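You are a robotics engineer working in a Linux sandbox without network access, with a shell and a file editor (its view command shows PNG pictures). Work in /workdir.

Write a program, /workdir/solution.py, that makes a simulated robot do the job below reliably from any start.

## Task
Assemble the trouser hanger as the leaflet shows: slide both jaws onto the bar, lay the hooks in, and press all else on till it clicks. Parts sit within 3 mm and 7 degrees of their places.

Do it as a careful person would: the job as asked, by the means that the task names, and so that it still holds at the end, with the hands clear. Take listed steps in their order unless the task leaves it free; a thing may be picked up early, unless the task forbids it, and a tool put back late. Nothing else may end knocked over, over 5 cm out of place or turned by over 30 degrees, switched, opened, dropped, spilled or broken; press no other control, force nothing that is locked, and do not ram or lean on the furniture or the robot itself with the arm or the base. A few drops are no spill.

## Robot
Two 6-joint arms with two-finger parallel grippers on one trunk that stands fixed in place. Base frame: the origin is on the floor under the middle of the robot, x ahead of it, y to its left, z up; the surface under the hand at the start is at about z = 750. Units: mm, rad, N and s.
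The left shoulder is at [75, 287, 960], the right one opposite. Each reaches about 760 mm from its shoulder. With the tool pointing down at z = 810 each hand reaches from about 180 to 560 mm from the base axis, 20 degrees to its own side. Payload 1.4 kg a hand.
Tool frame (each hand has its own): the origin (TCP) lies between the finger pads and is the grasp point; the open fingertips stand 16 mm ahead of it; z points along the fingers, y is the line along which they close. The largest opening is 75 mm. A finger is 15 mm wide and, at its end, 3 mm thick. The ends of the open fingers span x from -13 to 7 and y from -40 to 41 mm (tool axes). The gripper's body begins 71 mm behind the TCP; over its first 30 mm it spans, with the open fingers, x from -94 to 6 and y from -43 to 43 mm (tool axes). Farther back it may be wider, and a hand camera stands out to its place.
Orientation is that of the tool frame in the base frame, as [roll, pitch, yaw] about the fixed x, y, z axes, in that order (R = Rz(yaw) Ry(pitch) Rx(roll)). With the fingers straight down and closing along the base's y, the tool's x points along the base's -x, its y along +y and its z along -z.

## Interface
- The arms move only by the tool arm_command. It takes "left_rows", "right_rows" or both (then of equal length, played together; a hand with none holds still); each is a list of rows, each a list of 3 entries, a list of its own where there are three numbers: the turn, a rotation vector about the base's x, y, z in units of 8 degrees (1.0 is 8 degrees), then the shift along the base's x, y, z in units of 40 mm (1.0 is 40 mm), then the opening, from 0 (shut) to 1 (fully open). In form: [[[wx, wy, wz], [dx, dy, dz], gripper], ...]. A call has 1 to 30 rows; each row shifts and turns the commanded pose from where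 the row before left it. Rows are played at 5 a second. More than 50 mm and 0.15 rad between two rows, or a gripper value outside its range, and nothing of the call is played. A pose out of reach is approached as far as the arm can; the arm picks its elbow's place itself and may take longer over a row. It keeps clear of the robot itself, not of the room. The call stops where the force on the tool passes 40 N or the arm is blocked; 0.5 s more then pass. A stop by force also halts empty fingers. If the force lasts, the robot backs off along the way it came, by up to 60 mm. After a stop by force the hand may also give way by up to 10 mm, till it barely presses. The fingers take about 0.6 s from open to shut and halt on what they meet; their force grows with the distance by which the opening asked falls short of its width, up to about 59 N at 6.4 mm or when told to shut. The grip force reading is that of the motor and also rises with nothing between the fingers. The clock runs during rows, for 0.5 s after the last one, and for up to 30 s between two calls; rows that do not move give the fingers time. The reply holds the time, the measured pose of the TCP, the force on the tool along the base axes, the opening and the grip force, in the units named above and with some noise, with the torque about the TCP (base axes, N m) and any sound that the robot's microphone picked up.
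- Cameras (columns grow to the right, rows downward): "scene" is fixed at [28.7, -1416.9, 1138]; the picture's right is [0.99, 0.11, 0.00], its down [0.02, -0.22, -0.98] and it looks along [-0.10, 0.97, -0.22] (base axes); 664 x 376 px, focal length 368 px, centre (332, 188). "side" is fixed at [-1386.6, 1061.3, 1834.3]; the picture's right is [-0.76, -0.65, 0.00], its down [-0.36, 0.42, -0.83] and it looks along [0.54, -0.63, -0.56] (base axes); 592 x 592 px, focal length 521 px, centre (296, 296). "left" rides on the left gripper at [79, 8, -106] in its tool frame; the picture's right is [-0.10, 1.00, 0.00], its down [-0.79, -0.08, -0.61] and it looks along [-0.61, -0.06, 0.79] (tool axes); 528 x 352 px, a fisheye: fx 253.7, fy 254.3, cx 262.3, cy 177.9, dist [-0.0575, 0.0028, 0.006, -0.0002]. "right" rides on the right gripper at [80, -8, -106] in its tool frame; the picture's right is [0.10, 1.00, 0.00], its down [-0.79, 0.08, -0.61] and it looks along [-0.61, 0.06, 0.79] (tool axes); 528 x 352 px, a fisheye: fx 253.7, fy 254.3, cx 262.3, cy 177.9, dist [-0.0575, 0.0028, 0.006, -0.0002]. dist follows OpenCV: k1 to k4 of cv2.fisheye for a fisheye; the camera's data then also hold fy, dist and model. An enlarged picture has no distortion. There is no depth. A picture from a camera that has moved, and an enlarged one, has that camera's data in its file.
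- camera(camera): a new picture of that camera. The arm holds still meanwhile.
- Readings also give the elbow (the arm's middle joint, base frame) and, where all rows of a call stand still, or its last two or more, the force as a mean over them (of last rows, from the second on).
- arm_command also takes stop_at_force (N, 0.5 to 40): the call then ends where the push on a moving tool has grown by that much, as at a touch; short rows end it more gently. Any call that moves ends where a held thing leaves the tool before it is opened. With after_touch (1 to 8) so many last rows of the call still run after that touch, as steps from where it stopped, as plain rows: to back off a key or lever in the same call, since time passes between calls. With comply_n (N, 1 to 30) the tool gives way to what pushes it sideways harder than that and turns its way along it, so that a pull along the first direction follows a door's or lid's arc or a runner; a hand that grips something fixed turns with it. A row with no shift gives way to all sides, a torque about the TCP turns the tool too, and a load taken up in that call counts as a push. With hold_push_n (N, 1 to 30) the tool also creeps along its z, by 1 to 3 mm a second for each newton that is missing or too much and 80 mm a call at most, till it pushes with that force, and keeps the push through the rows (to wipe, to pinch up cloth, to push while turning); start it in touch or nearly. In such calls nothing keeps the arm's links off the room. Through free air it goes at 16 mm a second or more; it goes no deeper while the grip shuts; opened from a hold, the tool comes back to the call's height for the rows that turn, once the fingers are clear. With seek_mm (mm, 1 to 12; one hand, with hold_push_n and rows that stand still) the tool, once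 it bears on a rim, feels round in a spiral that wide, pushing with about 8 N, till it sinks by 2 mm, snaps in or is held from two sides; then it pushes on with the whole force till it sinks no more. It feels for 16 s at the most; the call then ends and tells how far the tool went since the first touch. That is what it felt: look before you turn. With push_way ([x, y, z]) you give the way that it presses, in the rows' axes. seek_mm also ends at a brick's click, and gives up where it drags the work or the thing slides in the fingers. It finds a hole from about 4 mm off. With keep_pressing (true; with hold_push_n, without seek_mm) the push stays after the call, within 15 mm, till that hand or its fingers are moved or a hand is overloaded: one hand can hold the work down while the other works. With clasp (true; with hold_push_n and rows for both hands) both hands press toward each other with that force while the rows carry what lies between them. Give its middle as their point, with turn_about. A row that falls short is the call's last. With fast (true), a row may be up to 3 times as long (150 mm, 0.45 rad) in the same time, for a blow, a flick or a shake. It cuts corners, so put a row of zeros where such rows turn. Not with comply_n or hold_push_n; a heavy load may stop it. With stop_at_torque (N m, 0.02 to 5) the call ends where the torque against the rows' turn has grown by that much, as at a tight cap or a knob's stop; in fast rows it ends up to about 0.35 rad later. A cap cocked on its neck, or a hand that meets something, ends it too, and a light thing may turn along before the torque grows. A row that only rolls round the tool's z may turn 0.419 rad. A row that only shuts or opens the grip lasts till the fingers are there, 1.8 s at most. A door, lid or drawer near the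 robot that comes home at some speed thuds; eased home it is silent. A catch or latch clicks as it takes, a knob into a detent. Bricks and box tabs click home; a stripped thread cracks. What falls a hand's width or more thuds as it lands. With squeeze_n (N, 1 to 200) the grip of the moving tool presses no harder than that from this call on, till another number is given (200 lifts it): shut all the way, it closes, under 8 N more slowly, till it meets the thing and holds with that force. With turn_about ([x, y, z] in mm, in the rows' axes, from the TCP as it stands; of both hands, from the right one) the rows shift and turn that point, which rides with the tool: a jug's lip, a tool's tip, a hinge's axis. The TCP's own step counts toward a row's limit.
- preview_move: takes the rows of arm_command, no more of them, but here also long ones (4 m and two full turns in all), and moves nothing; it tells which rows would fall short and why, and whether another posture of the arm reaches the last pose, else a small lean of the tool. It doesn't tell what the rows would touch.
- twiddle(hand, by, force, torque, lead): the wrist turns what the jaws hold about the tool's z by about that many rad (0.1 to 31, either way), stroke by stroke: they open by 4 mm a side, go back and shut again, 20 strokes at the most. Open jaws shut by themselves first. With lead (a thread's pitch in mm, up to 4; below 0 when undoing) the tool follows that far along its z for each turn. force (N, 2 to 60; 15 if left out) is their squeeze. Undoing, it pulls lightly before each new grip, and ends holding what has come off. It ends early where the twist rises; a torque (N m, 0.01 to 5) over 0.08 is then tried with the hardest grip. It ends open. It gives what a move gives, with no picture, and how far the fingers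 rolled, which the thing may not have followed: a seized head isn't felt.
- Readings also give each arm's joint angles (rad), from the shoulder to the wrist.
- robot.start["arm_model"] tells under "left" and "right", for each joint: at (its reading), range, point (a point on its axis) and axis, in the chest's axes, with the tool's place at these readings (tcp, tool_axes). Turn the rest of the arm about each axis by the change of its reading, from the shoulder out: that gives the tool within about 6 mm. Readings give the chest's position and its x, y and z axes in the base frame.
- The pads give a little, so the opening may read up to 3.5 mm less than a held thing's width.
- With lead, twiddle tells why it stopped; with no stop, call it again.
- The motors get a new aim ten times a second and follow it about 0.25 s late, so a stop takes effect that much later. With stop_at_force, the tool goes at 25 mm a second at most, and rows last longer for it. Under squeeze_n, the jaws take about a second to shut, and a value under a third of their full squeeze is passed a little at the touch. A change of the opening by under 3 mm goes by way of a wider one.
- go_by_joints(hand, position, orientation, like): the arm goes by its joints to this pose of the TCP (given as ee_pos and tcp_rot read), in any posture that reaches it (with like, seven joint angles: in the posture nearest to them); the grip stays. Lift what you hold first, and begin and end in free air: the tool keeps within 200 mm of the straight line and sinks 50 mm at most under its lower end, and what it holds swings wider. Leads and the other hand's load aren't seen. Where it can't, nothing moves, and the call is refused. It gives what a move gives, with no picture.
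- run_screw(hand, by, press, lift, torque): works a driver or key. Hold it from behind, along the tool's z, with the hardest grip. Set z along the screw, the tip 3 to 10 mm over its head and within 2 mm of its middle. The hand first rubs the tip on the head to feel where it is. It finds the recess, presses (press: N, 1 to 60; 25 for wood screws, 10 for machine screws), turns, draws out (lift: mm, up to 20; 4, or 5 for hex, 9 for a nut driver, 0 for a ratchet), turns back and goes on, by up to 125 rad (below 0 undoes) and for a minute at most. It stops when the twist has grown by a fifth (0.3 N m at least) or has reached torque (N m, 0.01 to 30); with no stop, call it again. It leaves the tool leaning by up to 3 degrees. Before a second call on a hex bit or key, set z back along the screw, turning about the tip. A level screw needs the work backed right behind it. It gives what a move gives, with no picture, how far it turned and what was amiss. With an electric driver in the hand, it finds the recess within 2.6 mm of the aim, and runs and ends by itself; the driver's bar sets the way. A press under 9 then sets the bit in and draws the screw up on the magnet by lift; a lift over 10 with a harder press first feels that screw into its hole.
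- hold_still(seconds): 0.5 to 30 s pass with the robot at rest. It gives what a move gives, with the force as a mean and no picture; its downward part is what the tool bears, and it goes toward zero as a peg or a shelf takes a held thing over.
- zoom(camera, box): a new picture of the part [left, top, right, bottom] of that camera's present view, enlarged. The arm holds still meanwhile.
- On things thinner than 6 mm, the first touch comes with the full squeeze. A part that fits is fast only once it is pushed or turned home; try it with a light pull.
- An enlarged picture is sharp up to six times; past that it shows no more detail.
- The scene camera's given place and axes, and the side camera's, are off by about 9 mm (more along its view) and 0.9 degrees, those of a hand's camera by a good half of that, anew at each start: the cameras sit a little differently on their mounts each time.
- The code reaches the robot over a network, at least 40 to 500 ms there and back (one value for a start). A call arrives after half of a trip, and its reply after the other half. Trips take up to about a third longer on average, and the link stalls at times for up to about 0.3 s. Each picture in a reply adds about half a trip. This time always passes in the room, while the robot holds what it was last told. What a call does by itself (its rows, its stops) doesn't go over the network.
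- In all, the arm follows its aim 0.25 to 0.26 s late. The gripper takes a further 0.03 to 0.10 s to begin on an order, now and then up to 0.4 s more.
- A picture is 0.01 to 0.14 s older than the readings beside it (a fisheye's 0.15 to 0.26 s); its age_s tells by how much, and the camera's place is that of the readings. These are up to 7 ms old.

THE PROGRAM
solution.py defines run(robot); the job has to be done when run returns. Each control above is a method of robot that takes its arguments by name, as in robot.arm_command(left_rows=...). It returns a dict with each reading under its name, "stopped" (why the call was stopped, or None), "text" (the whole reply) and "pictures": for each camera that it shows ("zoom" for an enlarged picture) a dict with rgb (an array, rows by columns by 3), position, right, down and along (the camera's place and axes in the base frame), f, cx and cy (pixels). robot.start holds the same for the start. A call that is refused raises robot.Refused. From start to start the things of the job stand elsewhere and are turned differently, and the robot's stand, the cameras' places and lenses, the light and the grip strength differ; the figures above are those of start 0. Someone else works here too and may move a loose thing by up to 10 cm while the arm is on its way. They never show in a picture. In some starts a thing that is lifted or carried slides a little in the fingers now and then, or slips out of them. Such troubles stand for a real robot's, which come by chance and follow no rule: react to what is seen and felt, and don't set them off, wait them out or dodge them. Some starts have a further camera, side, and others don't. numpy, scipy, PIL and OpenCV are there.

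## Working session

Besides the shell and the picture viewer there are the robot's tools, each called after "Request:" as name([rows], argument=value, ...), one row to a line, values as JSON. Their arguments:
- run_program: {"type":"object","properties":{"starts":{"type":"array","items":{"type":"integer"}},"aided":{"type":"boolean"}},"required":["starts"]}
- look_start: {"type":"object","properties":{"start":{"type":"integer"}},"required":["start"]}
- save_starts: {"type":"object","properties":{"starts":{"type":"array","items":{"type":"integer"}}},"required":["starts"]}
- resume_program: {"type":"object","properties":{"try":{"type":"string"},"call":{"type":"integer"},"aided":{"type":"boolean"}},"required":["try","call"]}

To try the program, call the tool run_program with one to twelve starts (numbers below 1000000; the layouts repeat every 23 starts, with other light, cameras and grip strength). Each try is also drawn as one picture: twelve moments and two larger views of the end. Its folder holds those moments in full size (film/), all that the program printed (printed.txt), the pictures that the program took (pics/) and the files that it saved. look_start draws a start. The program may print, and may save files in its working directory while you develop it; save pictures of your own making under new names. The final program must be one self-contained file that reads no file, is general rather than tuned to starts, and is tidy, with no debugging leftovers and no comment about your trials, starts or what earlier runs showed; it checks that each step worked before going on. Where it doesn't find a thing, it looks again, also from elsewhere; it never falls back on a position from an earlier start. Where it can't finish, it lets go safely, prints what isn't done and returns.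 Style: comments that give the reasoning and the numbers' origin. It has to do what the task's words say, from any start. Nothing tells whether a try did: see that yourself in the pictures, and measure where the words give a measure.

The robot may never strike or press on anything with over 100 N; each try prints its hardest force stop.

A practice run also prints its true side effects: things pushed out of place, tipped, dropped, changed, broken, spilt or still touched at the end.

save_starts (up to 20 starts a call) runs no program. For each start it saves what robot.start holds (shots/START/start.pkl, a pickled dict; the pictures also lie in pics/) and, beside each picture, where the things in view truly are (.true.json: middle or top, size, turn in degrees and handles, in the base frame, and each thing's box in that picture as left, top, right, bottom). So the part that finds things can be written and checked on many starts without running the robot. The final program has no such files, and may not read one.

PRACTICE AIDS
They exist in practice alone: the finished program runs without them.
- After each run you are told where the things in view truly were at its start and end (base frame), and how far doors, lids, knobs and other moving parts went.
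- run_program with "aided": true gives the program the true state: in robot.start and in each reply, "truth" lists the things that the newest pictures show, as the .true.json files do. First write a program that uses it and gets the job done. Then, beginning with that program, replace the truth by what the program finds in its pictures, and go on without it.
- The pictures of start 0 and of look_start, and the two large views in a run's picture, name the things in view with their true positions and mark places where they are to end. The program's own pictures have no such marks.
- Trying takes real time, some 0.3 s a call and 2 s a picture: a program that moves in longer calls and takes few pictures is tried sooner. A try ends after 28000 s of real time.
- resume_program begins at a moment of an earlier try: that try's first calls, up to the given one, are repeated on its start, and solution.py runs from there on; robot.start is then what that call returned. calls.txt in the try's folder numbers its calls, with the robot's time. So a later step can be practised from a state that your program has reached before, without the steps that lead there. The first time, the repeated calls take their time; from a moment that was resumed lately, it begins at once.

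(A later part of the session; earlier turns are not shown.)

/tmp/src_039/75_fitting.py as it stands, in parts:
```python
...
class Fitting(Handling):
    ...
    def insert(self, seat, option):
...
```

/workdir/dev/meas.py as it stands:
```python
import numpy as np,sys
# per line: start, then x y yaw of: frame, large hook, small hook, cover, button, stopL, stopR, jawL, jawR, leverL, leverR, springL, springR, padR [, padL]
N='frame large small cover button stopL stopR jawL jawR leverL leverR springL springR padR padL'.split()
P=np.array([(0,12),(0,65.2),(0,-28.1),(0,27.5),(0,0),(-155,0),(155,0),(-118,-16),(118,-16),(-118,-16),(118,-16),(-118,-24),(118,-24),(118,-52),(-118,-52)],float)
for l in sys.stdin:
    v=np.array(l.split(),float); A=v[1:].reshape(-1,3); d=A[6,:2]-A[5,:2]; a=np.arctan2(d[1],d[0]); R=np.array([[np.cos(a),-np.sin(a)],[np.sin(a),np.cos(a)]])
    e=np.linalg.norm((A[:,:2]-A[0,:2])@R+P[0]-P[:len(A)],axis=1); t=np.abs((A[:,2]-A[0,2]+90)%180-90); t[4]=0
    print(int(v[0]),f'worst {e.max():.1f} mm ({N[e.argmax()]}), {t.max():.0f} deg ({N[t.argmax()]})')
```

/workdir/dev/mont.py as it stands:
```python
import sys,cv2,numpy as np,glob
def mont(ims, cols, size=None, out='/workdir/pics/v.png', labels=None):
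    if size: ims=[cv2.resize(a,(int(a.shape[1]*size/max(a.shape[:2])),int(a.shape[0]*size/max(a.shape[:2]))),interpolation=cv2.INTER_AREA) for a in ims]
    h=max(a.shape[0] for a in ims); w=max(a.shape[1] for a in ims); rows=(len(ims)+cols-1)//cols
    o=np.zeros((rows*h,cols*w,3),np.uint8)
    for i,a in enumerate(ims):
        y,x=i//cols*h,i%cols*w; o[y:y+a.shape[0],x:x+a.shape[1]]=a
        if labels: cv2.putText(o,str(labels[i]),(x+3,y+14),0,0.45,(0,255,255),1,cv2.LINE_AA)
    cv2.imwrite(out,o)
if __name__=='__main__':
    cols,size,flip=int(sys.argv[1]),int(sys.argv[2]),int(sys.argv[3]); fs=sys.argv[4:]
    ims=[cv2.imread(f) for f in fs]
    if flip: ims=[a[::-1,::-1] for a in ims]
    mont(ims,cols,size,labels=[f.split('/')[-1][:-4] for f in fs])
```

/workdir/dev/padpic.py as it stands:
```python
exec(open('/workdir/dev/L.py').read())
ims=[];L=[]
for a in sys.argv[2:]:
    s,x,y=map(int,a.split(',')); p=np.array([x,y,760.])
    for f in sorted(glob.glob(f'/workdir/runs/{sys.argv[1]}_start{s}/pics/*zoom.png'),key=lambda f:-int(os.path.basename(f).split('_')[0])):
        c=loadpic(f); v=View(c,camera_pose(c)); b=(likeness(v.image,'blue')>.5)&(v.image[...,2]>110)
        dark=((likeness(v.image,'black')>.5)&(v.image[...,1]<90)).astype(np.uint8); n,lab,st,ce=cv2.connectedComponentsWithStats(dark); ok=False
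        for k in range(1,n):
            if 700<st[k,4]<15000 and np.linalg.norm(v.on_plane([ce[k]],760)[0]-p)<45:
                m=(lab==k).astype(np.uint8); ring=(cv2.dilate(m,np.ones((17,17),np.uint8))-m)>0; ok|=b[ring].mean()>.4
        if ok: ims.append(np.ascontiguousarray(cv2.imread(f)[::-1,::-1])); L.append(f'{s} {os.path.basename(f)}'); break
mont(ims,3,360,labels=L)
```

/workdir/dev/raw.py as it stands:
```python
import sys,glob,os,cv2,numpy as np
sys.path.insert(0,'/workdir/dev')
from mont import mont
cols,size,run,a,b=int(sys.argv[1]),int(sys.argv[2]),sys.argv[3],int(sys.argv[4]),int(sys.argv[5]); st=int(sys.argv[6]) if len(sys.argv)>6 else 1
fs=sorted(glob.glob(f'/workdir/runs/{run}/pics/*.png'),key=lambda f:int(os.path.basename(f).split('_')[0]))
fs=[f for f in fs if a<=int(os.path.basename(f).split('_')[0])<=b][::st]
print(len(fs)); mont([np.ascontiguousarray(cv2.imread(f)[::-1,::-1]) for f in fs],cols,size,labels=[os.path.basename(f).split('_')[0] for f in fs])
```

Request:
run_program(starts=[125,149,150,151,152,153,154,155,156,157,158,171])

```text
start 125: the program ran to its end; ended at 1201 s after 1015 calls; force stops 0; side effects: none; picture: runs/039_start125/film.png
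truly, at the start (base frame, mm): white hanger frame middle [454.0, 22.0, 759.0], turned -169.0 degrees; large grey hook middle [609.0, 383.0, 755.0], turned 72.0 degrees; small grey hook middle [585.0, -100.0, 756.0], turned -11.0 degrees; blue hanger jaw middle [441.0, 257.0, 761.0], turned 177.0 degrees; blue hanger jaw middle [524.0, -223.0, 761.0], turned 25.0 degrees; white neck cover middle [667.0, 209.0, 757.0], turned 14.0 degrees; red size button middle [341.0, -106.0, 755.0], turned -31.0 degrees; black grip pad middle [525.0, 224.0, 754.0], turned -89.0 degrees; white hanger lever middle [459.0, 410.0, 754.0], turned -134.0 degrees; wide steel spring middle [634.0, 134.0, 760.0], turned -122.0 degrees; grey end stop middle [434.0, 111.0, 757.0], turned 84.0 degrees; black grip pad middle [429.0, -86.0, 754.0], turned 89.0 degrees; white hanger lever middle [391.0, -299.0, 754.0], turned -175.0 degrees; wide steel spring middle [470.0, -356.0, 760.0], turned 135.0 degrees; grey end stop middle [303.0, -176.0, 757.0], turned -102.0 degrees; blue packet middle [375.0, 515.0, 758.0], turned -6.0 degrees
truly, at the end (base frame, mm): white hanger frame middle [364.0, 69.0, 759.0], turned -88.0 degrees; large grey hook middle [417.0, 71.0, 755.0], turned -88.0 degrees; small grey hook middle [324.0, 68.0, 756.0], turned -89.0 degrees; blue hanger jaw middle [332.0, 185.0, 761.0], turned -88.0 degrees; blue hanger jaw middle [340.0, -49.0, 761.0], turned -88.0 degrees; white neck cover middle [380.0, 70.0, 759.0], turned -88.0 degrees; red size button middle [352.0, 69.0, 767.0], turned -48.0 degrees; black grip pad middle [296.0, 184.0, 757.0], turned -88.0 degrees; white hanger lever middle [332.0, 185.0, 765.0], turned -88.0 degrees; wide steel spring middle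 [324.0, 185.0, 761.0], turned -88.0 degrees; grey end stop middle [347.0, 224.0, 757.0], turned 92.0 degrees; black grip pad middle [304.0, -51.0, 757.0], turned 91.0 degrees; white hanger lever middle [340.0, -49.0, 765.0], turned -88.0 degrees; wide steel spring middle [332.0, -50.0, 761.0], turned 92.0 degrees; grey end stop middle [357.0, -86.0, 757.0], turned -87.0 degrees; teal dryer arm middle [375.0, -509.0, 758.0], turned 2.0 degrees
The hanger is assembled.

start 149: the program ran to its end; ended at 1703 s after 1198 calls; force stops 0; side effects: none; picture: runs/039_start149/film.png
truly, at the start (base frame, mm): white hanger frame middle [489.0, 33.0, 759.0], turned -82.0 degrees; large grey hook middle [625.0, 10.0, 755.0], turned 50.0 degrees; small grey hook middle [357.0, -107.0, 756.0], turned 67.0 degrees; blue hanger jaw middle [477.0, 318.0, 761.0], turned 20.0 degrees; blue hanger jaw middle [617.0, -235.0, 761.0], turned -173.0 degrees; white neck cover middle [401.0, 361.0, 757.0], turned -27.0 degrees; red size button middle [511.0, -303.0, 755.0], turned -8.0 degrees; black grip pad middle [404.0, -35.0, 754.0], turned -78.0 degrees; white hanger lever middle [603.0, 165.0, 754.0], turned 10.0 degrees; wide steel spring middle [314.0, 207.0, 760.0], turned 64.0 degrees; grey end stop middle [339.0, -2.0, 757.0], turned -110.0 degrees; black grip pad middle [502.0, -213.0, 754.0], turned -105.0 degrees; white hanger lever middle [449.0, -205.0, 754.0], turned 1.0 degrees; wide steel spring middle [654.0, -125.0, 760.0], turned -37.0 degrees; grey end stop middle [302.0, 114.0, 757.0], turned 128.0 degrees; teal dryer arm middle [375.0, -459.0, 758.0], turned 2.0 degrees
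truly, at the end (base frame, mm): white hanger frame middle [368.0, 76.0, 759.0], turned -90.0 degrees; large grey hook middle [421.0, 77.0, 755.0], turned -89.0 degrees; small grey hook middle [328.0, 77.0, 756.0], turned -90.0 degrees; blue hanger jaw middle [340.0, 195.0, 761.0], turned -89.0 degrees; blue hanger jaw middle [340.0, -41.0, 761.0], turned -90.0 degrees; white neck cover middle [383.0, 76.0, 759.0], turned -90.0 degrees; red size button middle [356.0, 77.0, 767.0], turned 24.0 degrees; black grip pad middle [304.0, 194.0, 757.0], turned 92.0 degrees; white hanger lever middle [340.0, 195.0, 765.0], turned -89.0 degrees; wide steel spring middle [332.0, 195.0, 761.0], turned 91.0 degrees; grey end stop middle [355.0, -78.0, 757.0], turned -90.0 degrees; black grip pad middle [304.0, -41.0, 757.0], turned -89.0 degrees; white hanger lever middle [340.0, -41.0, 765.0], turned -90.0 degrees; wide steel spring middle [332.0, -41.0, 761.0], turned -90.0 degrees; grey end stop middle [357.0, 232.0, 757.0], turned 92.0 degrees; teal dryer arm middle [375.0, -459.0, 758.0], turned 2.0 degrees
the small hook is no longer where it was
no way to move the small hook
the end stop on the right is not ready to be pressed
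The hanger is assembled.

start 150: the program ran to its end; ended at 1673 s after 1117 calls; force stops 1, the hardest at 40 N; side effects: none; picture: runs/039_start150/film.png
truly, at the start (base frame, mm): white hanger frame middle [399.0, -9.0, 759.0], turned -89.0 degrees; large grey hook middle [594.0, 203.0, 755.0], turned -14.0 degrees; small grey hook middle [301.0, 66.0, 756.0], turned -42.0 degrees; blue hanger jaw middle [404.0, 312.0, 761.0], turned -14.0 degrees; blue hanger jaw middle [356.0, -219.0, 761.0], turned 82.0 degrees; white neck cover middle [416.0, 443.0, 757.0], turned 116.0 degrees; red size button middle [552.0, 4.0, 755.0], turned 73.0 degrees; black grip pad middle [290.0, 182.0, 754.0], turned 28.0 degrees; white hanger lever middle [275.0, 326.0, 754.0], turned 163.0 degrees; wide steel spring middle [513.0, 40.0, 760.0], turned 175.0 degrees; grey end stop middle [236.0, 146.0, 757.0], turned 6.0 degrees; black grip pad middle [447.0, -456.0, 754.0], turned -111.0 degrees; white hanger lever middle [290.0, -31.0, 754.0], turned 86.0 degrees; wide steel spring middle [566.0, -141.0, 760.0], turned 75.0 degrees; grey end stop middle [509.0, -53.0, 757.0], turned -139.0 degrees; teal dryer arm middle [325.0, -509.0, 758.0], turned 2.0 degrees
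truly, at the end (base frame, mm): white hanger frame middle [393.0, 64.0, 759.0], turned -93.0 degrees; large grey hook middle [446.0, 61.0, 755.0], turned -93.0 degrees; small grey hook middle [352.0, 67.0, 756.0], turned -94.0 degrees; blue hanger jaw middle [371.0, 184.0, 761.0], turned -91.0 degrees; blue hanger jaw middle [359.0, -53.0, 761.0], turned -94.0 degrees; white neck cover middle [408.0, 63.0, 759.0], turned 87.0 degrees; red size button middle [381.0, 65.0, 767.0], turned 30.0 degrees; white hanger lever middle [371.0, 184.0, 765.0], turned -91.0 degrees; wide steel spring middle [363.0, 184.0, 761.0], turned 89.0 degrees; grey end stop middle [388.0, 219.0, 757.0], turned -94.0 degrees; black grip pad middle [323.0, -50.0, 757.0], turned -95.0 degrees; white hanger lever middle [359.0, -53.0, 765.0], turned -95.0 degrees; wide steel spring middle [351.0, -52.0, 761.0], turned 85.0 degrees; grey end stop middle [373.0, -90.0, 757.0], turned -93.0 degrees; blue packet middle [325.0, 515.0, 758.0], turned -6.0 degrees; teal dryer arm middle [325.0, -509.0, 758.0], turned 2.0 degrees
truly, parts that move: brown mailer right inner wall turns from 90 (shut) to 0 (open) degrees: 0 at the start, 0 to 0 on the way, 0 at the end
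the left arm was stopped: stopped in row 2 (left hand): the force on the tool passed its limit at 40 N (the readings are from after the stop); the commanded pose is now the measured one
The hanger is assembled.

start 151: the program ran to its end; ended at 1591 s after 1062 calls; force stops 0; side effects: none; picture: runs/039_start151/film.png
truly, at the start (base frame, mm): white hanger frame middle [457.0, 40.0, 759.0], turned -90.0 degrees; large grey hook middle [603.0, 153.0, 755.0], turned 177.0 degrees; small grey hook middle [288.0, -45.0, 756.0], turned 153.0 degrees; blue hanger jaw middle [347.0, 98.0, 761.0], turned 84.0 degrees; blue hanger jaw middle [379.0, -72.0, 761.0], turned -176.0 degrees; white neck cover middle [449.0, 428.0, 757.0], turned -171.0 degrees; red size button middle [634.0, -77.0, 755.0], turned 149.0 degrees; black grip pad middle [438.0, 257.0, 754.0], turned -149.0 degrees; white hanger lever middle [333.0, 327.0, 754.0], turned -56.0 degrees; wide steel spring middle [566.0, 47.0, 760.0], turned 89.0 degrees; grey end stop middle [526.0, 270.0, 757.0], turned -63.0 degrees; black grip pad middle [312.0, -140.0, 754.0], turned 110.0 degrees; white hanger lever middle [358.0, -340.0, 754.0], turned 13.0 degrees; wide steel spring middle [508.0, -238.0, 760.0], turned -78.0 degrees; grey end stop middle [515.0, -293.0, 757.0], turned 172.0 degrees; teal dryer arm middle [375.0, -459.0, 758.0], turned 2.0 degrees
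truly, at the end (base frame, mm): white hanger frame middle [358.0, 74.0, 759.0], turned -90.0 degrees; large grey hook middle [411.0, 74.0, 755.0], turned -91.0 degrees; small grey hook middle [318.0, 74.0, 756.0], turned -89.0 degrees; blue hanger jaw middle [331.0, 191.0, 761.0], turned -90.0 degrees; blue hanger jaw middle [329.0, -45.0, 761.0], turned -90.0 degrees; white neck cover middle [374.0, 74.0, 759.0], turned 90.0 degrees; red size button middle [346.0, 75.0, 767.0], turned -2.0 degrees; white hanger lever middle [331.0, 191.0, 765.0], turned -90.0 degrees; wide steel spring middle [323.0, 191.0, 761.0], turned 90.0 degrees; grey end stop middle [348.0, 230.0, 757.0], turned -90.0 degrees; black grip pad middle [293.0, -45.0, 757.0], turned 90.0 degrees; white hanger lever middle [329.0, -45.0, 765.0], turned -90.0 degrees; wide steel spring middle [321.0, -45.0, 761.0], turned -90.0 degrees; grey end stop middle [345.0, -80.0, 757.0], turned -89.0 degrees; teal dryer arm middle [375.0, -459.0, 758.0], turned 2.0 degrees; teal dryer arm middle [375.0, -523.0, 758.0], turned 180.0 degrees
truly, parts that move: brown mailer right inner wall turns from 90 (shut) to 0 (open) degrees: 0 at the start, 0 to 0 on the way, 0 at the end
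The hanger is assembled.

start 152: the program ran to its end; ended at 1296 s after 1195 calls; force stops 0; side effects: none; picture: runs/039_start152/film.png
truly, at the start (base frame, mm): white hanger frame middle [447.0, 134.0, 759.0], turned 174.0 degrees; large grey hook middle [577.0, 281.0, 755.0], turned 44.0 degrees; small grey hook middle [567.0, -76.0, 756.0], turned 92.0 degrees; blue hanger jaw middle [315.0, 368.0, 761.0], turned 172.0 degrees; blue hanger jaw middle [452.0, -86.0, 761.0], turned -175.0 degrees; white neck cover middle [583.0, 457.0, 757.0], turned 90.0 degrees; red size button middle [339.0, -134.0, 755.0], turned -154.0 degrees; black grip pad middle [494.0, 332.0, 754.0], turned -83.0 degrees; white hanger lever middle [442.0, 440.0, 754.0], turned 24.0 degrees; wide steel spring middle [432.0, 214.0, 760.0], turned -19.0 degrees; grey end stop middle [381.0, 321.0, 757.0], turned -23.0 degrees; black grip pad middle [598.0, -179.0, 754.0], turned -41.0 degrees; white hanger lever middle [308.0, -246.0, 754.0], turned -93.0 degrees; wide steel spring middle [378.0, -62.0, 760.0], turned -75.0 degrees; grey end stop middle [255.0, 23.0, 757.0], turned 73.0 degrees; teal dryer arm middle [325.0, -409.0, 758.0], turned 2.0 degrees
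truly, at the end (base frame, mm): white hanger frame middle [367.0, 71.0, 759.0], turned -96.0 degrees; large grey hook middle [419.0, 64.0, 755.0], turned -97.0 degrees; small grey hook middle [327.0, 76.0, 756.0], turned -98.0 degrees; blue hanger jaw middle [352.0, 192.0, 761.0], turned -97.0 degrees; blue hanger jaw middle [327.0, -43.0, 761.0], turned -98.0 degrees; white neck cover middle [382.0, 69.0, 759.0], turned 85.0 degrees; red size button middle [355.0, 72.0, 767.0], turned -154.0 degrees; white hanger lever middle [352.0, 192.0, 765.0], turned -97.0 degrees; wide steel spring middle [344.0, 193.0, 761.0], turned -97.0 degrees; grey end stop middle [371.0, 226.0, 757.0], turned -97.0 degrees; black grip pad middle [291.0, -38.0, 757.0], turned -99.0 degrees; white hanger lever middle [327.0, -43.0, 765.0], turned -98.0 degrees; wide steel spring middle [319.0, -42.0, 761.0], turned -99.0 degrees; grey end stop middle [339.0, -82.0, 757.0], turned 85.0 degrees; teal dryer arm middle [325.0, -473.0, 758.0], turned 180.0 degrees; teal dryer arm middle [325.0, -409.0, 758.0], turned 2.0 degrees
the frame has been moved
The hanger is assembled.

start 153: the program ran to its end; ended at 1674 s after 1326 calls; force stops 0; side effects: none; picture: runs/039_start153/film.png
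truly, at the start (base frame, mm): white hanger frame middle [457.0, 90.0, 759.0], turned -90.0 degrees; large grey hook middle [573.0, 244.0, 755.0], turned 131.0 degrees; small grey hook middle [474.0, -152.0, 756.0], turned -84.0 degrees; blue hanger jaw middle [356.0, 370.0, 761.0], turned -123.0 degrees; blue hanger jaw middle [608.0, -35.0, 761.0], turned 2.0 degrees; white neck cover middle [328.0, 229.0, 757.0], turned -51.0 degrees; red size button middle [461.0, -273.0, 755.0], turned -123.0 degrees; black grip pad middle [359.0, 91.0, 754.0], turned 56.0 degrees; white hanger lever middle [503.0, 485.0, 754.0], turned 93.0 degrees; wide steel spring middle [515.0, 370.0, 760.0], turned 5.0 degrees; grey end stop middle [522.0, 152.0, 757.0], turned 154.0 degrees; black grip pad middle [588.0, 108.0, 754.0], turned 2.0 degrees; white hanger lever middle [663.0, -207.0, 754.0], turned -178.0 degrees; wide steel spring middle [334.0, 30.0, 760.0], turned 26.0 degrees; grey end stop middle [300.0, 87.0, 757.0], turned 95.0 degrees; teal dryer arm middle [375.0, -409.0, 758.0], turned 2.0 degrees
truly, at the end (base frame, mm): white hanger frame middle [392.0, -63.0, 759.0], turned -101.0 degrees; large grey hook middle [444.0, -73.0, 755.0], turned -99.0 degrees; small grey hook middle [352.0, -56.0, 756.0], turned -101.0 degrees; blue hanger jaw middle [386.0, 58.0, 761.0], turned -101.0 degrees; blue hanger jaw middle [341.0, -174.0, 761.0], turned -101.0 degrees; white neck cover middle [407.0, -66.0, 759.0], turned -101.0 degrees; red size button middle [380.0, -61.0, 767.0], turned 125.0 degrees; black grip pad middle [306.0, -167.0, 757.0], turned 78.0 degrees; white hanger lever middle [386.0, 57.0, 765.0], turned -101.0 degrees; wide steel spring middle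 [379.0, 59.0, 761.0], turned 80.0 degrees; grey end stop middle [409.0, 91.0, 757.0], turned 77.0 degrees; white hanger lever middle [341.0, -174.0, 765.0], turned -101.0 degrees; wide steel spring middle [333.0, -173.0, 761.0], turned -102.0 degrees; grey end stop middle [350.0, -213.0, 757.0], turned 79.0 degrees; teal dryer arm middle [375.0, -473.0, 758.0], turned 180.0 degrees; teal dryer arm middle [375.0, -409.0, 758.0], turned 2.0 degrees
truly, parts that move: brown mailer right inner wall turns from 90 (shut) to 0 (open) degrees: 0 at the start, 0 to 0 on the way, 0 at the end
the right arm was stopped: stopped in row 2 (right hand): the held thing left the tool; the commanded pose is now the measured one
the spring on the right is not ready to be pressed
the spring on the right is not ready to be pressed
The hanger is assembled.

start 154: the program ran to its end; ended at 1566 s after 986 calls; force stops 0; side effects: none; picture: runs/039_start154/film.png
truly, at the start (base frame, mm): white hanger frame middle [422.0, 86.0, 759.0], turned -92.0 degrees; large grey hook middle [537.0, 46.0, 755.0], turned -39.0 degrees; small grey hook middle [308.0, -191.0, 756.0], turned -52.0 degrees; blue hanger jaw middle [475.0, 326.0, 761.0], turned 2.0 degrees; blue hanger jaw middle [399.0, -339.0, 761.0], turned 108.0 degrees; white neck cover middle [251.0, 340.0, 757.0], turned -5.0 degrees; red size button middle [318.0, -87.0, 755.0], turned 104.0 degrees; black grip pad middle [263.0, 383.0, 754.0], turned -158.0 degrees; white hanger lever middle [325.0, 316.0, 754.0], turned -20.0 degrees; wide steel spring middle [475.0, 412.0, 760.0], turned -65.0 degrees; grey end stop middle [572.0, 500.0, 757.0], turned 136.0 degrees; black grip pad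 middle [573.0, -129.0, 754.0], turned 66.0 degrees; white hanger lever middle [493.0, -165.0, 754.0], turned 102.0 degrees; wide steel spring middle [413.0, -270.0, 760.0], turned 96.0 degrees; grey end stop middle [323.0, 118.0, 757.0], turned -29.0 degrees; teal dryer arm middle [325.0, -409.0, 758.0], turned 2.0 degrees
truly, at the end (base frame, mm): white hanger frame middle [422.0, 88.0, 759.0], turned -91.0 degrees; large grey hook middle [475.0, 88.0, 755.0], turned -91.0 degrees; small grey hook middle [382.0, 90.0, 756.0], turned -93.0 degrees; blue hanger jaw middle [397.0, 208.0, 761.0], turned -91.0 degrees; blue hanger jaw middle [391.0, -28.0, 761.0], turned -91.0 degrees; white neck cover middle [438.0, 88.0, 759.0], turned -91.0 degrees; red size button middle [410.0, 89.0, 767.0], turned -33.0 degrees; white hanger lever middle [397.0, 208.0, 765.0], turned -91.0 degrees; wide steel spring middle [389.0, 208.0, 761.0], turned -91.0 degrees; grey end stop middle [414.0, 244.0, 757.0], turned -92.0 degrees; black grip pad middle [355.0, -27.0, 757.0], turned 89.0 degrees; white hanger lever middle [391.0, -28.0, 765.0], turned -91.0 degrees; wide steel spring middle [383.0, -28.0, 761.0], turned 89.0 degrees; grey end stop middle [406.0, -66.0, 757.0], turned -91.0 degrees; teal dryer arm middle [325.0, -473.0, 758.0], turned 180.0 degrees; teal dryer arm middle [325.0, -409.0, 758.0], turned 2.0 degrees
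the large hook has been moved
The hanger is assembled.

start 155: the program ran to its end; ended at 1315 s after 1163 calls; force stops 0; side effects: none; picture: runs/039_start155/film.png
truly, at the start (base frame, mm): white hanger frame middle [453.0, -55.0, 759.0], turned -91.0 degrees; large grey hook middle [556.0, 60.0, 755.0], turned -6.0 degrees; small grey hook middle [570.0, -126.0, 756.0], turned 105.0 degrees; blue hanger jaw middle [314.0, 51.0, 761.0], turned 45.0 degrees; blue hanger jaw middle [381.0, -345.0, 761.0], turned 60.0 degrees; white neck cover middle [506.0, 245.0, 757.0], turned -15.0 degrees; red size button middle [313.0, -428.0, 755.0], turned -79.0 degrees; black grip pad middle [512.0, 160.0, 754.0], turned -88.0 degrees; white hanger lever middle [333.0, 151.0, 754.0], turned -112.0 degrees; wide steel spring middle [334.0, 262.0, 760.0], turned -18.0 degrees; grey end stop middle [350.0, -82.0, 757.0], turned -145.0 degrees; black grip pad middle [368.0, -247.0, 754.0], turned 107.0 degrees; white hanger lever middle [633.0, -381.0, 754.0], turned 48.0 degrees; wide steel spring middle [293.0, -119.0, 760.0], turned 99.0 degrees; grey end stop middle [382.0, -150.0, 757.0], turned 84.0 degrees; teal dryer arm middle [375.0, -559.0, 758.0], turned 2.0 degrees
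truly, at the end (base frame, mm): white hanger frame middle [426.0, 61.0, 759.0], turned -90.0 degrees; large grey hook middle [480.0, 61.0, 755.0], turned -91.0 degrees; small grey hook middle [386.0, 62.0, 756.0], turned -91.0 degrees; blue hanger jaw middle [398.0, 180.0, 761.0], turned -89.0 degrees; blue hanger jaw middle [398.0, -56.0, 761.0], turned -88.0 degrees; white neck cover middle [442.0, 61.0, 759.0], turned -90.0 degrees; red size button middle [414.0, 61.0, 767.0], turned -45.0 degrees; white hanger lever middle [398.0, 180.0, 765.0], turned -89.0 degrees; wide steel spring middle [390.0, 180.0, 761.0], turned -89.0 degrees; grey end stop middle [414.0, 216.0, 757.0], turned 89.0 degrees; black grip pad middle [362.0, -58.0, 757.0], turned 92.0 degrees; white hanger lever middle [398.0, -57.0, 765.0], turned -88.0 degrees; wide steel spring middle [390.0, -57.0, 761.0], turned 92.0 degrees; grey end stop middle [414.0, -94.0, 757.0], turned 92.0 degrees; blue packet middle [375.0, 465.0, 758.0], turned -6.0 degrees; teal dryer arm middle [375.0, -559.0, 758.0], turned 2.0 degrees
truly, parts that move: brown mailer right inner wall turns from 90 (shut) to 0 (open) degrees: 0 at the start, 0 to 0 on the way, 0 at the end; brown mailer right front ear turns from 90 (shut) to 0 (open) degrees: -0 at the start, -0 to -0 on the way, -0 at the end
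The hanger is assembled.

start 156: the program ran to its end; ended at 1590 s after 1243 calls; force stops 0; side effects: none; picture: runs/039_start156/film.png
truly, at the start (base frame, mm): white hanger frame middle [454.0, -114.0, 759.0], turned -87.0 degrees; large grey hook middle [581.0, 53.0, 755.0], turned -60.0 degrees; small grey hook middle [331.0, -244.0, 756.0], turned 170.0 degrees; blue hanger jaw middle [593.0, 214.0, 761.0], turned -133.0 degrees; blue hanger jaw middle [468.0, -523.0, 761.0], turned -153.0 degrees; white neck cover middle [386.0, 97.0, 757.0], turned -29.0 degrees; red size button middle [607.0, -233.0, 755.0], turned -44.0 degrees; black grip pad middle [362.0, 29.0, 754.0], turned 14.0 degrees; white hanger lever middle [317.0, -34.0, 754.0], turned -94.0 degrees; wide steel spring middle [614.0, -135.0, 760.0], turned 149.0 degrees; grey end stop middle [461.0, 84.0, 757.0], turned 160.0 degrees; black grip pad middle [558.0, -521.0, 754.0], turned -67.0 degrees; white hanger lever middle [354.0, -498.0, 754.0], turned 114.0 degrees; wide steel spring middle [273.0, -308.0, 760.0], turned -93.0 degrees; grey end stop middle [348.0, -313.0, 757.0], turned -84.0 degrees; blue packet middle [375.0, 415.0, 758.0], turned -6.0 degrees
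truly, at the end (base frame, mm): white hanger frame middle [387.0, 54.0, 759.0], turned -81.0 degrees; large grey hook middle [439.0, 62.0, 755.0], turned -81.0 degrees; small grey hook middle [347.0, 48.0, 756.0], turned -81.0 degrees; blue hanger jaw middle [341.0, 166.0, 761.0], turned -80.0 degrees; blue hanger jaw middle [377.0, -68.0, 761.0], turned -81.0 degrees; white neck cover middle [402.0, 56.0, 759.0], turned 98.0 degrees; red size button middle [375.0, 52.0, 767.0], turned 62.0 degrees; black grip pad middle [306.0, 160.0, 757.0], turned 99.0 degrees; white hanger lever middle [341.0, 166.0, 765.0], turned -80.0 degrees; wide steel spring middle [333.0, 165.0, 761.0], turned -80.0 degrees; grey end stop middle [351.0, 205.0, 757.0], turned 99.0 degrees; black grip pad middle [341.0, -73.0, 757.0], turned -81.0 degrees; white hanger lever middle [377.0, -68.0, 765.0], turned -81.0 degrees; wide steel spring middle [369.0, -69.0, 761.0], turned -82.0 degrees; grey end stop middle [398.0, -101.0, 757.0], turned 100.0 degrees; blue packet middle [375.0, 415.0, 758.0], turned -6.0 degrees
the spring is no longer where it was
the spring is no longer where it was
The hanger is assembled.

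start 157: the program ran to its end; ended at 1586 s after 1403 calls; force stops 0; side effects: none; picture: runs/039_start157/film.png
truly, at the start (base frame, mm): white hanger frame middle [529.0, 102.0, 759.0], turned -86.0 degrees; large grey hook middle [395.0, 242.0, 755.0], turned -21.0 degrees; small grey hook middle [667.0, 25.0, 756.0], turned 88.0 degrees; blue hanger jaw middle [398.0, 31.0, 761.0], turned 164.0 degrees; blue hanger jaw middle [508.0, -142.0, 761.0], turned 179.0 degrees; white neck cover middle [686.0, 127.0, 757.0], turned 110.0 degrees; red size button middle [435.0, -147.0, 755.0], turned 56.0 degrees; black grip pad middle [678.0, 234.0, 754.0], turned 177.0 degrees; white hanger lever middle [686.0, 322.0, 754.0], turned -120.0 degrees; wide steel spring middle [561.0, 514.0, 760.0], turned 162.0 degrees; grey end stop middle [405.0, 114.0, 757.0], turned -176.0 degrees; black grip pad middle [328.0, -206.0, 754.0], turned -32.0 degrees; white hanger lever middle [548.0, -249.0, 754.0], turned 47.0 degrees; wide steel spring middle [448.0, -349.0, 760.0], turned -67.0 degrees; grey end stop middle [507.0, -337.0, 757.0], turned 65.0 degrees; blue packet middle [425.0, 565.0, 758.0], turned -6.0 degrees
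truly, at the end (base frame, mm): white hanger frame middle [423.0, -67.0, 759.0], turned -91.0 degrees; large grey hook middle [476.0, -68.0, 755.0], turned -91.0 degrees; small grey hook middle [382.0, -67.0, 756.0], turned -90.0 degrees; blue hanger jaw middle [395.0, 51.0, 761.0], turned -91.0 degrees; blue hanger jaw middle [393.0, -186.0, 761.0], turned -90.0 degrees; white neck cover middle [438.0, -67.0, 759.0], turned 89.0 degrees; red size button middle [411.0, -67.0, 767.0], turned -75.0 degrees; black grip pad middle [359.0, 51.0, 757.0], turned -90.0 degrees; white hanger lever middle [395.0, 51.0, 765.0], turned -91.0 degrees; wide steel spring middle [387.0, 51.0, 761.0], turned 89.0 degrees; grey end stop middle [412.0, 88.0, 757.0], turned 90.0 degrees; black grip pad middle [357.0, -186.0, 757.0], turned -91.0 degrees; white hanger lever middle [393.0, -187.0, 765.0], turned -90.0 degrees; wide steel spring middle [385.0, -186.0, 761.0], turned -90.0 degrees; grey end stop middle [409.0, -222.0, 757.0], turned 90.0 degrees; teal dryer arm middle [425.0, -459.0, 758.0], turned 2.0 degrees
The hanger is assembled.

start 158: the program ran to its end; ended at 1706 s after 1269 calls; force stops 0; side effects: none; picture: runs/039_start158/film.png
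truly, at the start (base frame, mm): white hanger frame middle [496.0, 13.0, 759.0], turned -92.0 degrees; large grey hook middle [377.0, 21.0, 755.0], turned 39.0 degrees; small grey hook middle [577.0, -306.0, 756.0], turned -80.0 degrees; blue hanger jaw middle [400.0, 368.0, 761.0], turned 53.0 degrees; blue hanger jaw middle [406.0, -211.0, 761.0], turned -120.0 degrees; white neck cover middle [617.0, 235.0, 757.0], turned -130.0 degrees; red size button middle [642.0, -224.0, 755.0], turned 170.0 degrees; black grip pad middle [359.0, 163.0, 754.0], turned 48.0 degrees; white hanger lever middle [612.0, 330.0, 754.0], turned 120.0 degrees; wide steel spring middle [484.0, 241.0, 760.0], turned 90.0 degrees; grey end stop middle [632.0, 179.0, 757.0], turned 126.0 degrees; black grip pad middle [545.0, -232.0, 754.0], turned 34.0 degrees; white hanger lever middle [518.0, -415.0, 754.0], turned -44.0 degrees; wide steel spring middle [438.0, -292.0, 760.0], turned -105.0 degrees; grey end stop middle [330.0, -263.0, 757.0], turned 115.0 degrees; blue packet middle [425.0, 515.0, 758.0], turned -6.0 degrees
truly, at the end (base frame, mm): white hanger frame middle [429.0, 76.0, 759.0], turned -89.0 degrees; large grey hook middle [482.0, 77.0, 755.0], turned -88.0 degrees; small grey hook middle [389.0, 75.0, 756.0], turned -89.0 degrees; blue hanger jaw middle [400.0, 193.0, 761.0], turned -88.0 degrees; blue hanger jaw middle [402.0, -43.0, 761.0], turned -91.0 degrees; white neck cover middle [445.0, 76.0, 759.0], turned -90.0 degrees; red size button middle [417.0, 75.0, 767.0], turned -90.0 degrees; black grip pad middle [364.0, 191.0, 757.0], turned 93.0 degrees; white hanger lever middle [400.0, 193.0, 765.0], turned -87.0 degrees; wide steel spring middle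 [392.0, 193.0, 761.0], turned 93.0 degrees; grey end stop middle [416.0, 230.0, 757.0], turned 89.0 degrees; black grip pad middle [366.0, -42.0, 757.0], turned 87.0 degrees; white hanger lever middle [402.0, -43.0, 765.0], turned -91.0 degrees; wide steel spring middle [394.0, -43.0, 761.0], turned -91.0 degrees; grey end stop middle [419.0, -80.0, 757.0], turned -90.0 degrees; teal dryer arm middle [425.0, -509.0, 758.0], turned 2.0 degrees
The hanger is assembled.

start 171: the program ran to its end; ended at 1245 s after 1170 calls; force stops 0; side effects: none; picture: runs/039_start171/film.png
truly, at the start (base frame, mm): white hanger frame middle [454.0, 22.0, 759.0], turned -169.0 degrees; large grey hook middle [609.0, 383.0, 755.0], turned 72.0 degrees; small grey hook middle [585.0, -100.0, 756.0], turned -11.0 degrees; blue hanger jaw middle [441.0, 257.0, 761.0], turned 177.0 degrees; blue hanger jaw middle [524.0, -223.0, 761.0], turned 25.0 degrees; white neck cover middle [667.0, 209.0, 757.0], turned 14.0 degrees; red size button middle [341.0, -106.0, 755.0], turned -31.0 degrees; black grip pad middle [525.0, 224.0, 754.0], turned -89.0 degrees; white hanger lever middle [459.0, 410.0, 754.0], turned -134.0 degrees; wide steel spring middle [634.0, 134.0, 760.0], turned -122.0 degrees; grey end stop middle [434.0, 111.0, 757.0], turned 84.0 degrees; black grip pad middle [429.0, -86.0, 754.0], turned 89.0 degrees; white hanger lever middle [391.0, -299.0, 754.0], turned -175.0 degrees; wide steel spring middle [470.0, -356.0, 760.0], turned 135.0 degrees; grey end stop middle [303.0, -176.0, 757.0], turned -102.0 degrees; blue packet middle [375.0, 515.0, 758.0], turned -6.0 degrees
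truly, at the end (base frame, mm): white hanger frame middle [364.0, 74.0, 759.0], turned -85.0 degrees; large grey hook middle [417.0, 78.0, 755.0], turned -85.0 degrees; small grey hook middle [324.0, 71.0, 756.0], turned -87.0 degrees; blue hanger jaw middle [326.0, 189.0, 761.0], turned -87.0 degrees; blue hanger jaw middle [345.0, -45.0, 761.0], turned -87.0 degrees; white neck cover middle [379.0, 75.0, 759.0], turned -85.0 degrees; red size button middle [352.0, 73.0, 767.0], turned -31.0 degrees; black grip pad middle [291.0, 188.0, 757.0], turned -88.0 degrees; white hanger lever middle [326.0, 189.0, 765.0], turned -87.0 degrees; wide steel spring middle [318.0, 189.0, 761.0], turned -87.0 degrees; grey end stop middle [340.0, 228.0, 757.0], turned 96.0 degrees; black grip pad middle [309.0, -47.0, 757.0], turned 91.0 degrees; white hanger lever middle [345.0, -45.0, 765.0], turned -87.0 degrees; wide steel spring middle [337.0, -46.0, 761.0], turned 93.0 degrees; grey end stop middle [364.0, -81.0, 757.0], turned -88.0 degrees; teal dryer arm middle [375.0, -509.0, 758.0], turned 2.0 degrees
The hanger is assembled.
```

```bash
cd /workdir; python3 dev/meas.py <<'E'
125 364 69 -88 417 71 -88 324 68 -89 380 70 -88 352 69 -48 347 224 92 357 -86 -87 332 185 -88 340 -49 -88 332 185 -88 340 -49 -88 324 185 -88 332 -50 92 304 -51 91 296 184 -88
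149 368 76 -90 421 77 -89 328 77 -90 383 76 -90 356 77 24 357 232 92 355 -78 -90 340 195 -89 340 -41 -90 340 195 -89 340 -41 -90 332 195 91 332 -41 -90 304 -41 -89 304 194 92
150 393 64 -93 446 61 -93 352 67 -94 408 63 87 381 65 30 388 219 -94 373 -90 -93 371 184 -91 359 -53 -94 371 184 -91 359 -53 -95 363 184 89 351 -52 85 323 -50 -95
151 358 74 -90 411 74 -91 318 74 -89 374 74 90 346 75 -2 348 230 -90 345 -80 -89 331 191 -90 329 -45 -90 331 191 -90 329 -45 -90 323 191 90 321 -45 -90 293 -45 90
152 367 71 -96 419 64 -97 327 76 -98 382 69 85 355 72 -154 371 226 -97 339 -82 85 352 192 -97 327 -43 -98 352 192 -97 327 -43 -98 344 193 -97 319 -42 -99 291 -38 -99
153 392 -63 -101 444 -73 -99 352 -56 -101 407 -66 -101 380 -61 125 409 91 77 350 -213 79 386 58 -101 341 -174 -101 386 57 -101 341 -174 -101 379 59 80 333 -173 -102 306 -167 78
154 422 88 -91 475 88 -91 382 90 -93 438 88 -91 410 89 -33 414 244 -92 406 -66 -91 397 208 -91 391 -28 -91 397 208 -91 391 -28 -91 389 208 -91 383 -28 89 355 -27 89
155 426 61 -90 480 61 -91 386 62 -91 442 61 -90 414 61 -45 414 216 89 414 -94 92 398 180 -89 398 -56 -88 398 180 -89 398 -57 -88 390 180 -89 390 -57 92 362 -58 92
156 387 54 -81 439 62 -81 347 48 -81 402 56 98 375 52 62 351 205 99 398 -101 100 341 166 -80 377 -68 -81 341 166 -80 377 -68 -81 333 165 -80 369 -69 -82 341 -73 -81 306 160 99
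157 423 -67 -91 476 -68 -91 382 -67 -90 438 -67 89 411 -67 -75 412 88 90 409 -222 90 395 51 -91 393 -186 -90 395 51 -91 393 -187 -90 387 51 89 385 -186 -90 357 -186 -91 359 51 -90
158 429 76 -89 482 77 -88 389 75 -89 445 76 -90 417 75 -90 416 230 89 419 -80 -90 400 193 -88 402 -43 -91 400 193 -87 402 -43 -91 392 193 93 394 -43 -91 366 -42 87 364 191 93
171 364 74 -85 417 78 -85 324 71 -87 379 75 -85 352 73 -31 340 228 96 364 -81 -88 326 189 -87 345 -45 -87 326 189 -87 345 -45 -87 318 189 -87 337 -46 93 309 -47 91 291 188 -88
E
OMP_NUM_THREADS=1 python3 dev/padpic.py 039 150,335,185 151,295,191 152,316,196 153,351,65 154,361,209 155,362,179; cmp solution.py /tmp/solution_039.py && echo "solution.py is the file that was run"; grep -nE "open\(|note\('|pickle|import os" solution.py
```

```text
125 worst 1.1 mm (jawL), 1 deg (small)
149 worst 1.4 mm (large), 2 deg (stopL)
150 worst 1.4 mm (small), 2 deg (jawL)
151 worst 1.6 mm (padR), 1 deg (large)
152 worst 1.8 mm (padR), 3 deg (springR)
153 worst 1.6 mm (springR), 2 deg (large)
154 worst 1.4 mm (large), 2 deg (small)
155 worst 1.0 mm (small), 2 deg (stopR)
156 worst 1.1 mm (jawR), 1 deg (cover)
157 worst 2.4 mm (leverR), 1 deg (small)
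158 worst 2.4 mm (padL), 4 deg (padR)
171 worst 1.6 mm (padR), 4 deg (padR)
solution.py is the file that was run
```

View /workdir/pics/v.png

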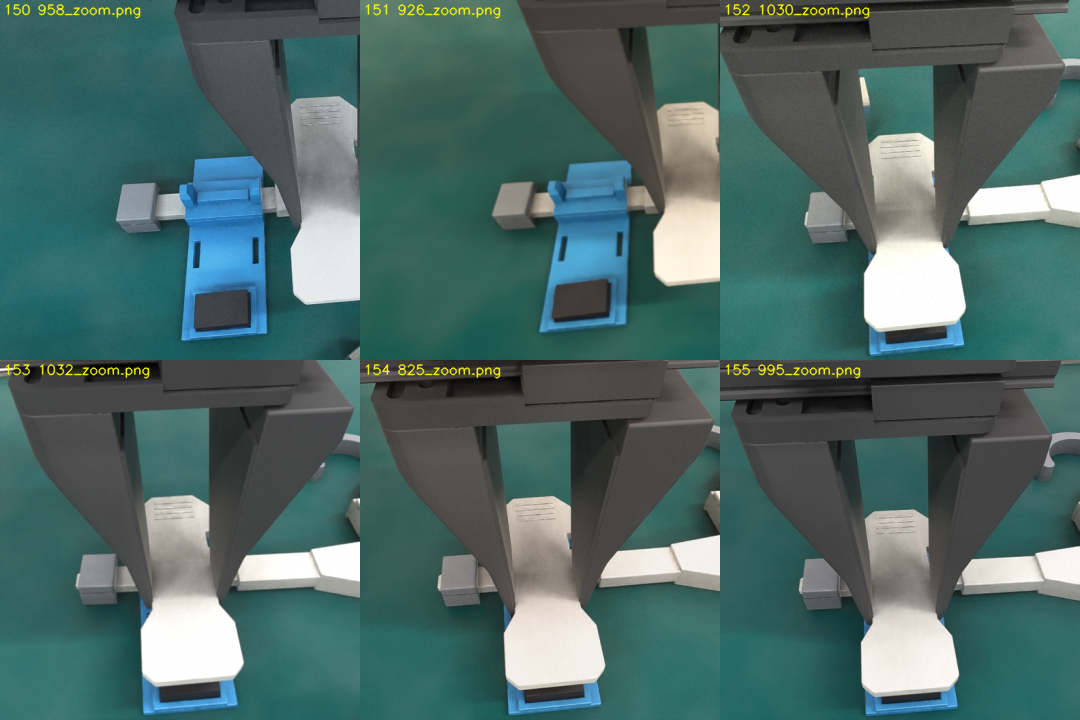

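```bash
cd /workdir; cat > /tmp/t3.py <<'E'
import sys,glob,os,cv2,numpy as np
sys.path.insert(0,'/workdir/dev')
from mont import mont
fs=sorted(glob.glob(f'/workdir/runs/{sys.argv[1]}/pics/*.png'),key=lambda f:int(os.path.basename(f).split('_')[0]))
n=lambda f:int(os.path.basename(f).split('_')[0])
sel=[a for a,b in zip(fs,fs[1:]) if 'zoom' in a and 'zoom' not in b and n(a)>170]
print(len(sel)); mont([np.ascontiguousarray(cv2.imread(f)[::-1,::-1]) for f in sel],9,170,labels=[str(n(f)) for f in sel])
E
python3 /tmp/t3.py 039_start150; grep -n "def press" -A26 src/40_arm.py
```

```text
41
376:    def press(self, force, point=TIP):
377-        self.play([self.q + self.push(share * force, point) for share in (0.15, 0.4, 0.7, 1, 1, 1, 0.5)] + [self.q])
378-
379-    def fingers(self, opening, **options):
380-        self.play([self.q] * 3, opening, **options)
```

View /workdir/pics/v.png

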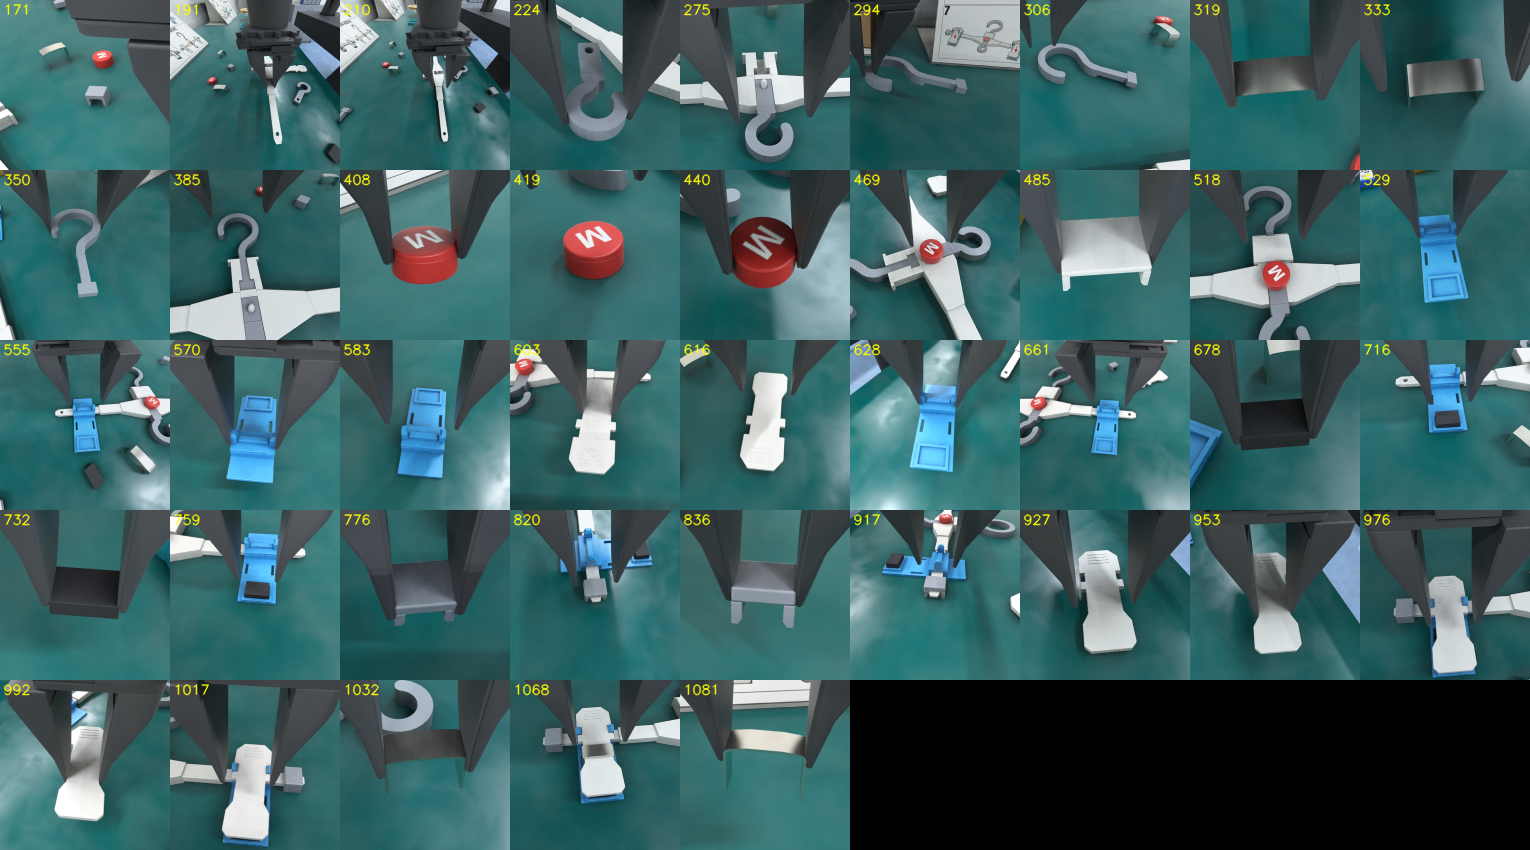

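```bash
cd /workdir; OMP_NUM_THREADS=1 python3 dev/raw.py 5 300 039_start150 918 956; sed -n '918,960p' runs/039_start150/calls.txt | awk '{printf "%s:%s:%s ", $1,$2,substr($4,1,4)}'
```

```text
9
918:1355.2:go_b 919:1355.6:came 920:1356.3:zoom 921:1358.8:arm_ 922:1359.2:zoom 923:1360.9:arm_ 924:1362.3:arm_ 925:1363.7:arm_ 926:1365.2:arm_ 927:1367.6:arm_ 928:1368.0:zoom 929:1374.9:arm_ 930:1376.0:go_b 931:1376.5:came 932:1377.1:zoom 933:1378.0:zoom 934:1380.5:arm_ 935:1381.7:go_b 936:1383.6:arm_ 937:1384.0:zoom 938:1385.7:arm_ 939:1387.0:arm_ 940:1388.4:arm_ 941:1388.8:zoom 942:1390.5:arm_ 943:1391.8:arm_ 944:1392.3:zoom 945:1393.9:arm_ 946:1395.2:arm_ 947:1396.6:arm_ 948:1397.9:arm_ 949:1398.3:zoom 950:1400.5:arm_ 951:1402.0:arm_ 952:1404.2:arm_ 953:1404.7:zoom 954:1410.8:arm_ 955:1411.9:go_b 956:1417.9:arm_ 957:1419.0:go_b 958:1419.5:came 959:1420.2:zoom 960:1421.0:zoom 
```

View /workdir/pics/v.png

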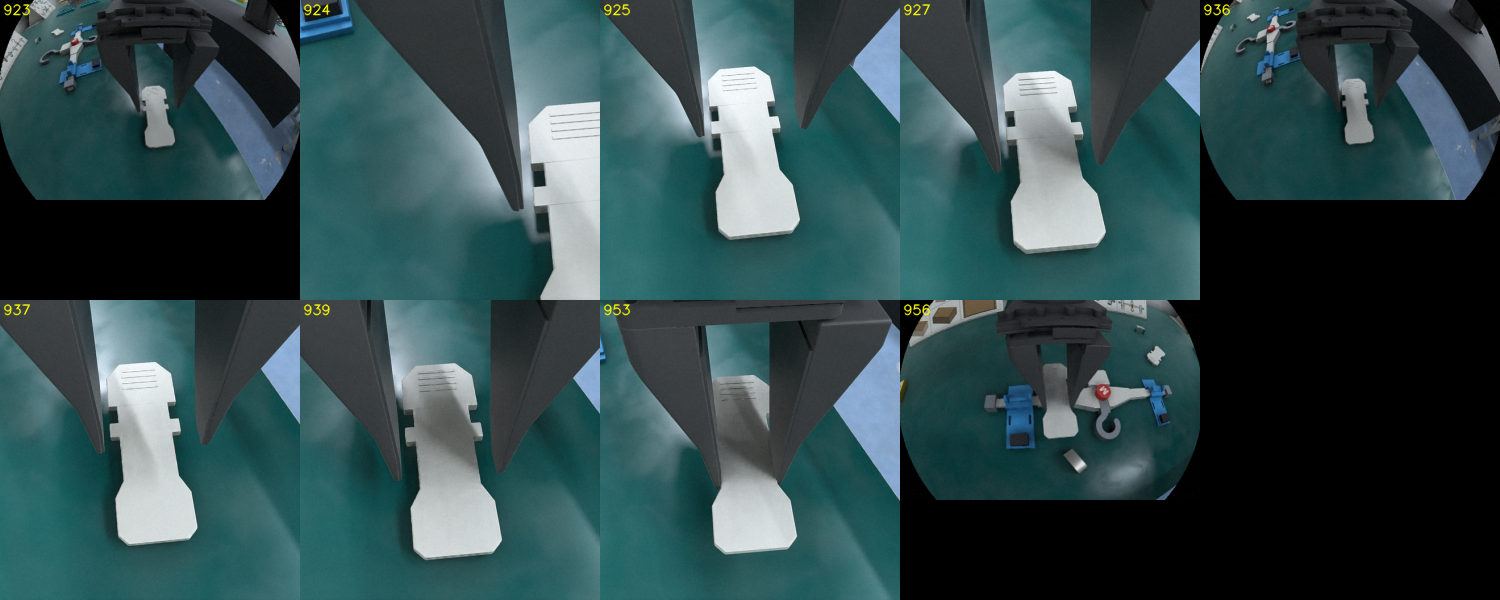

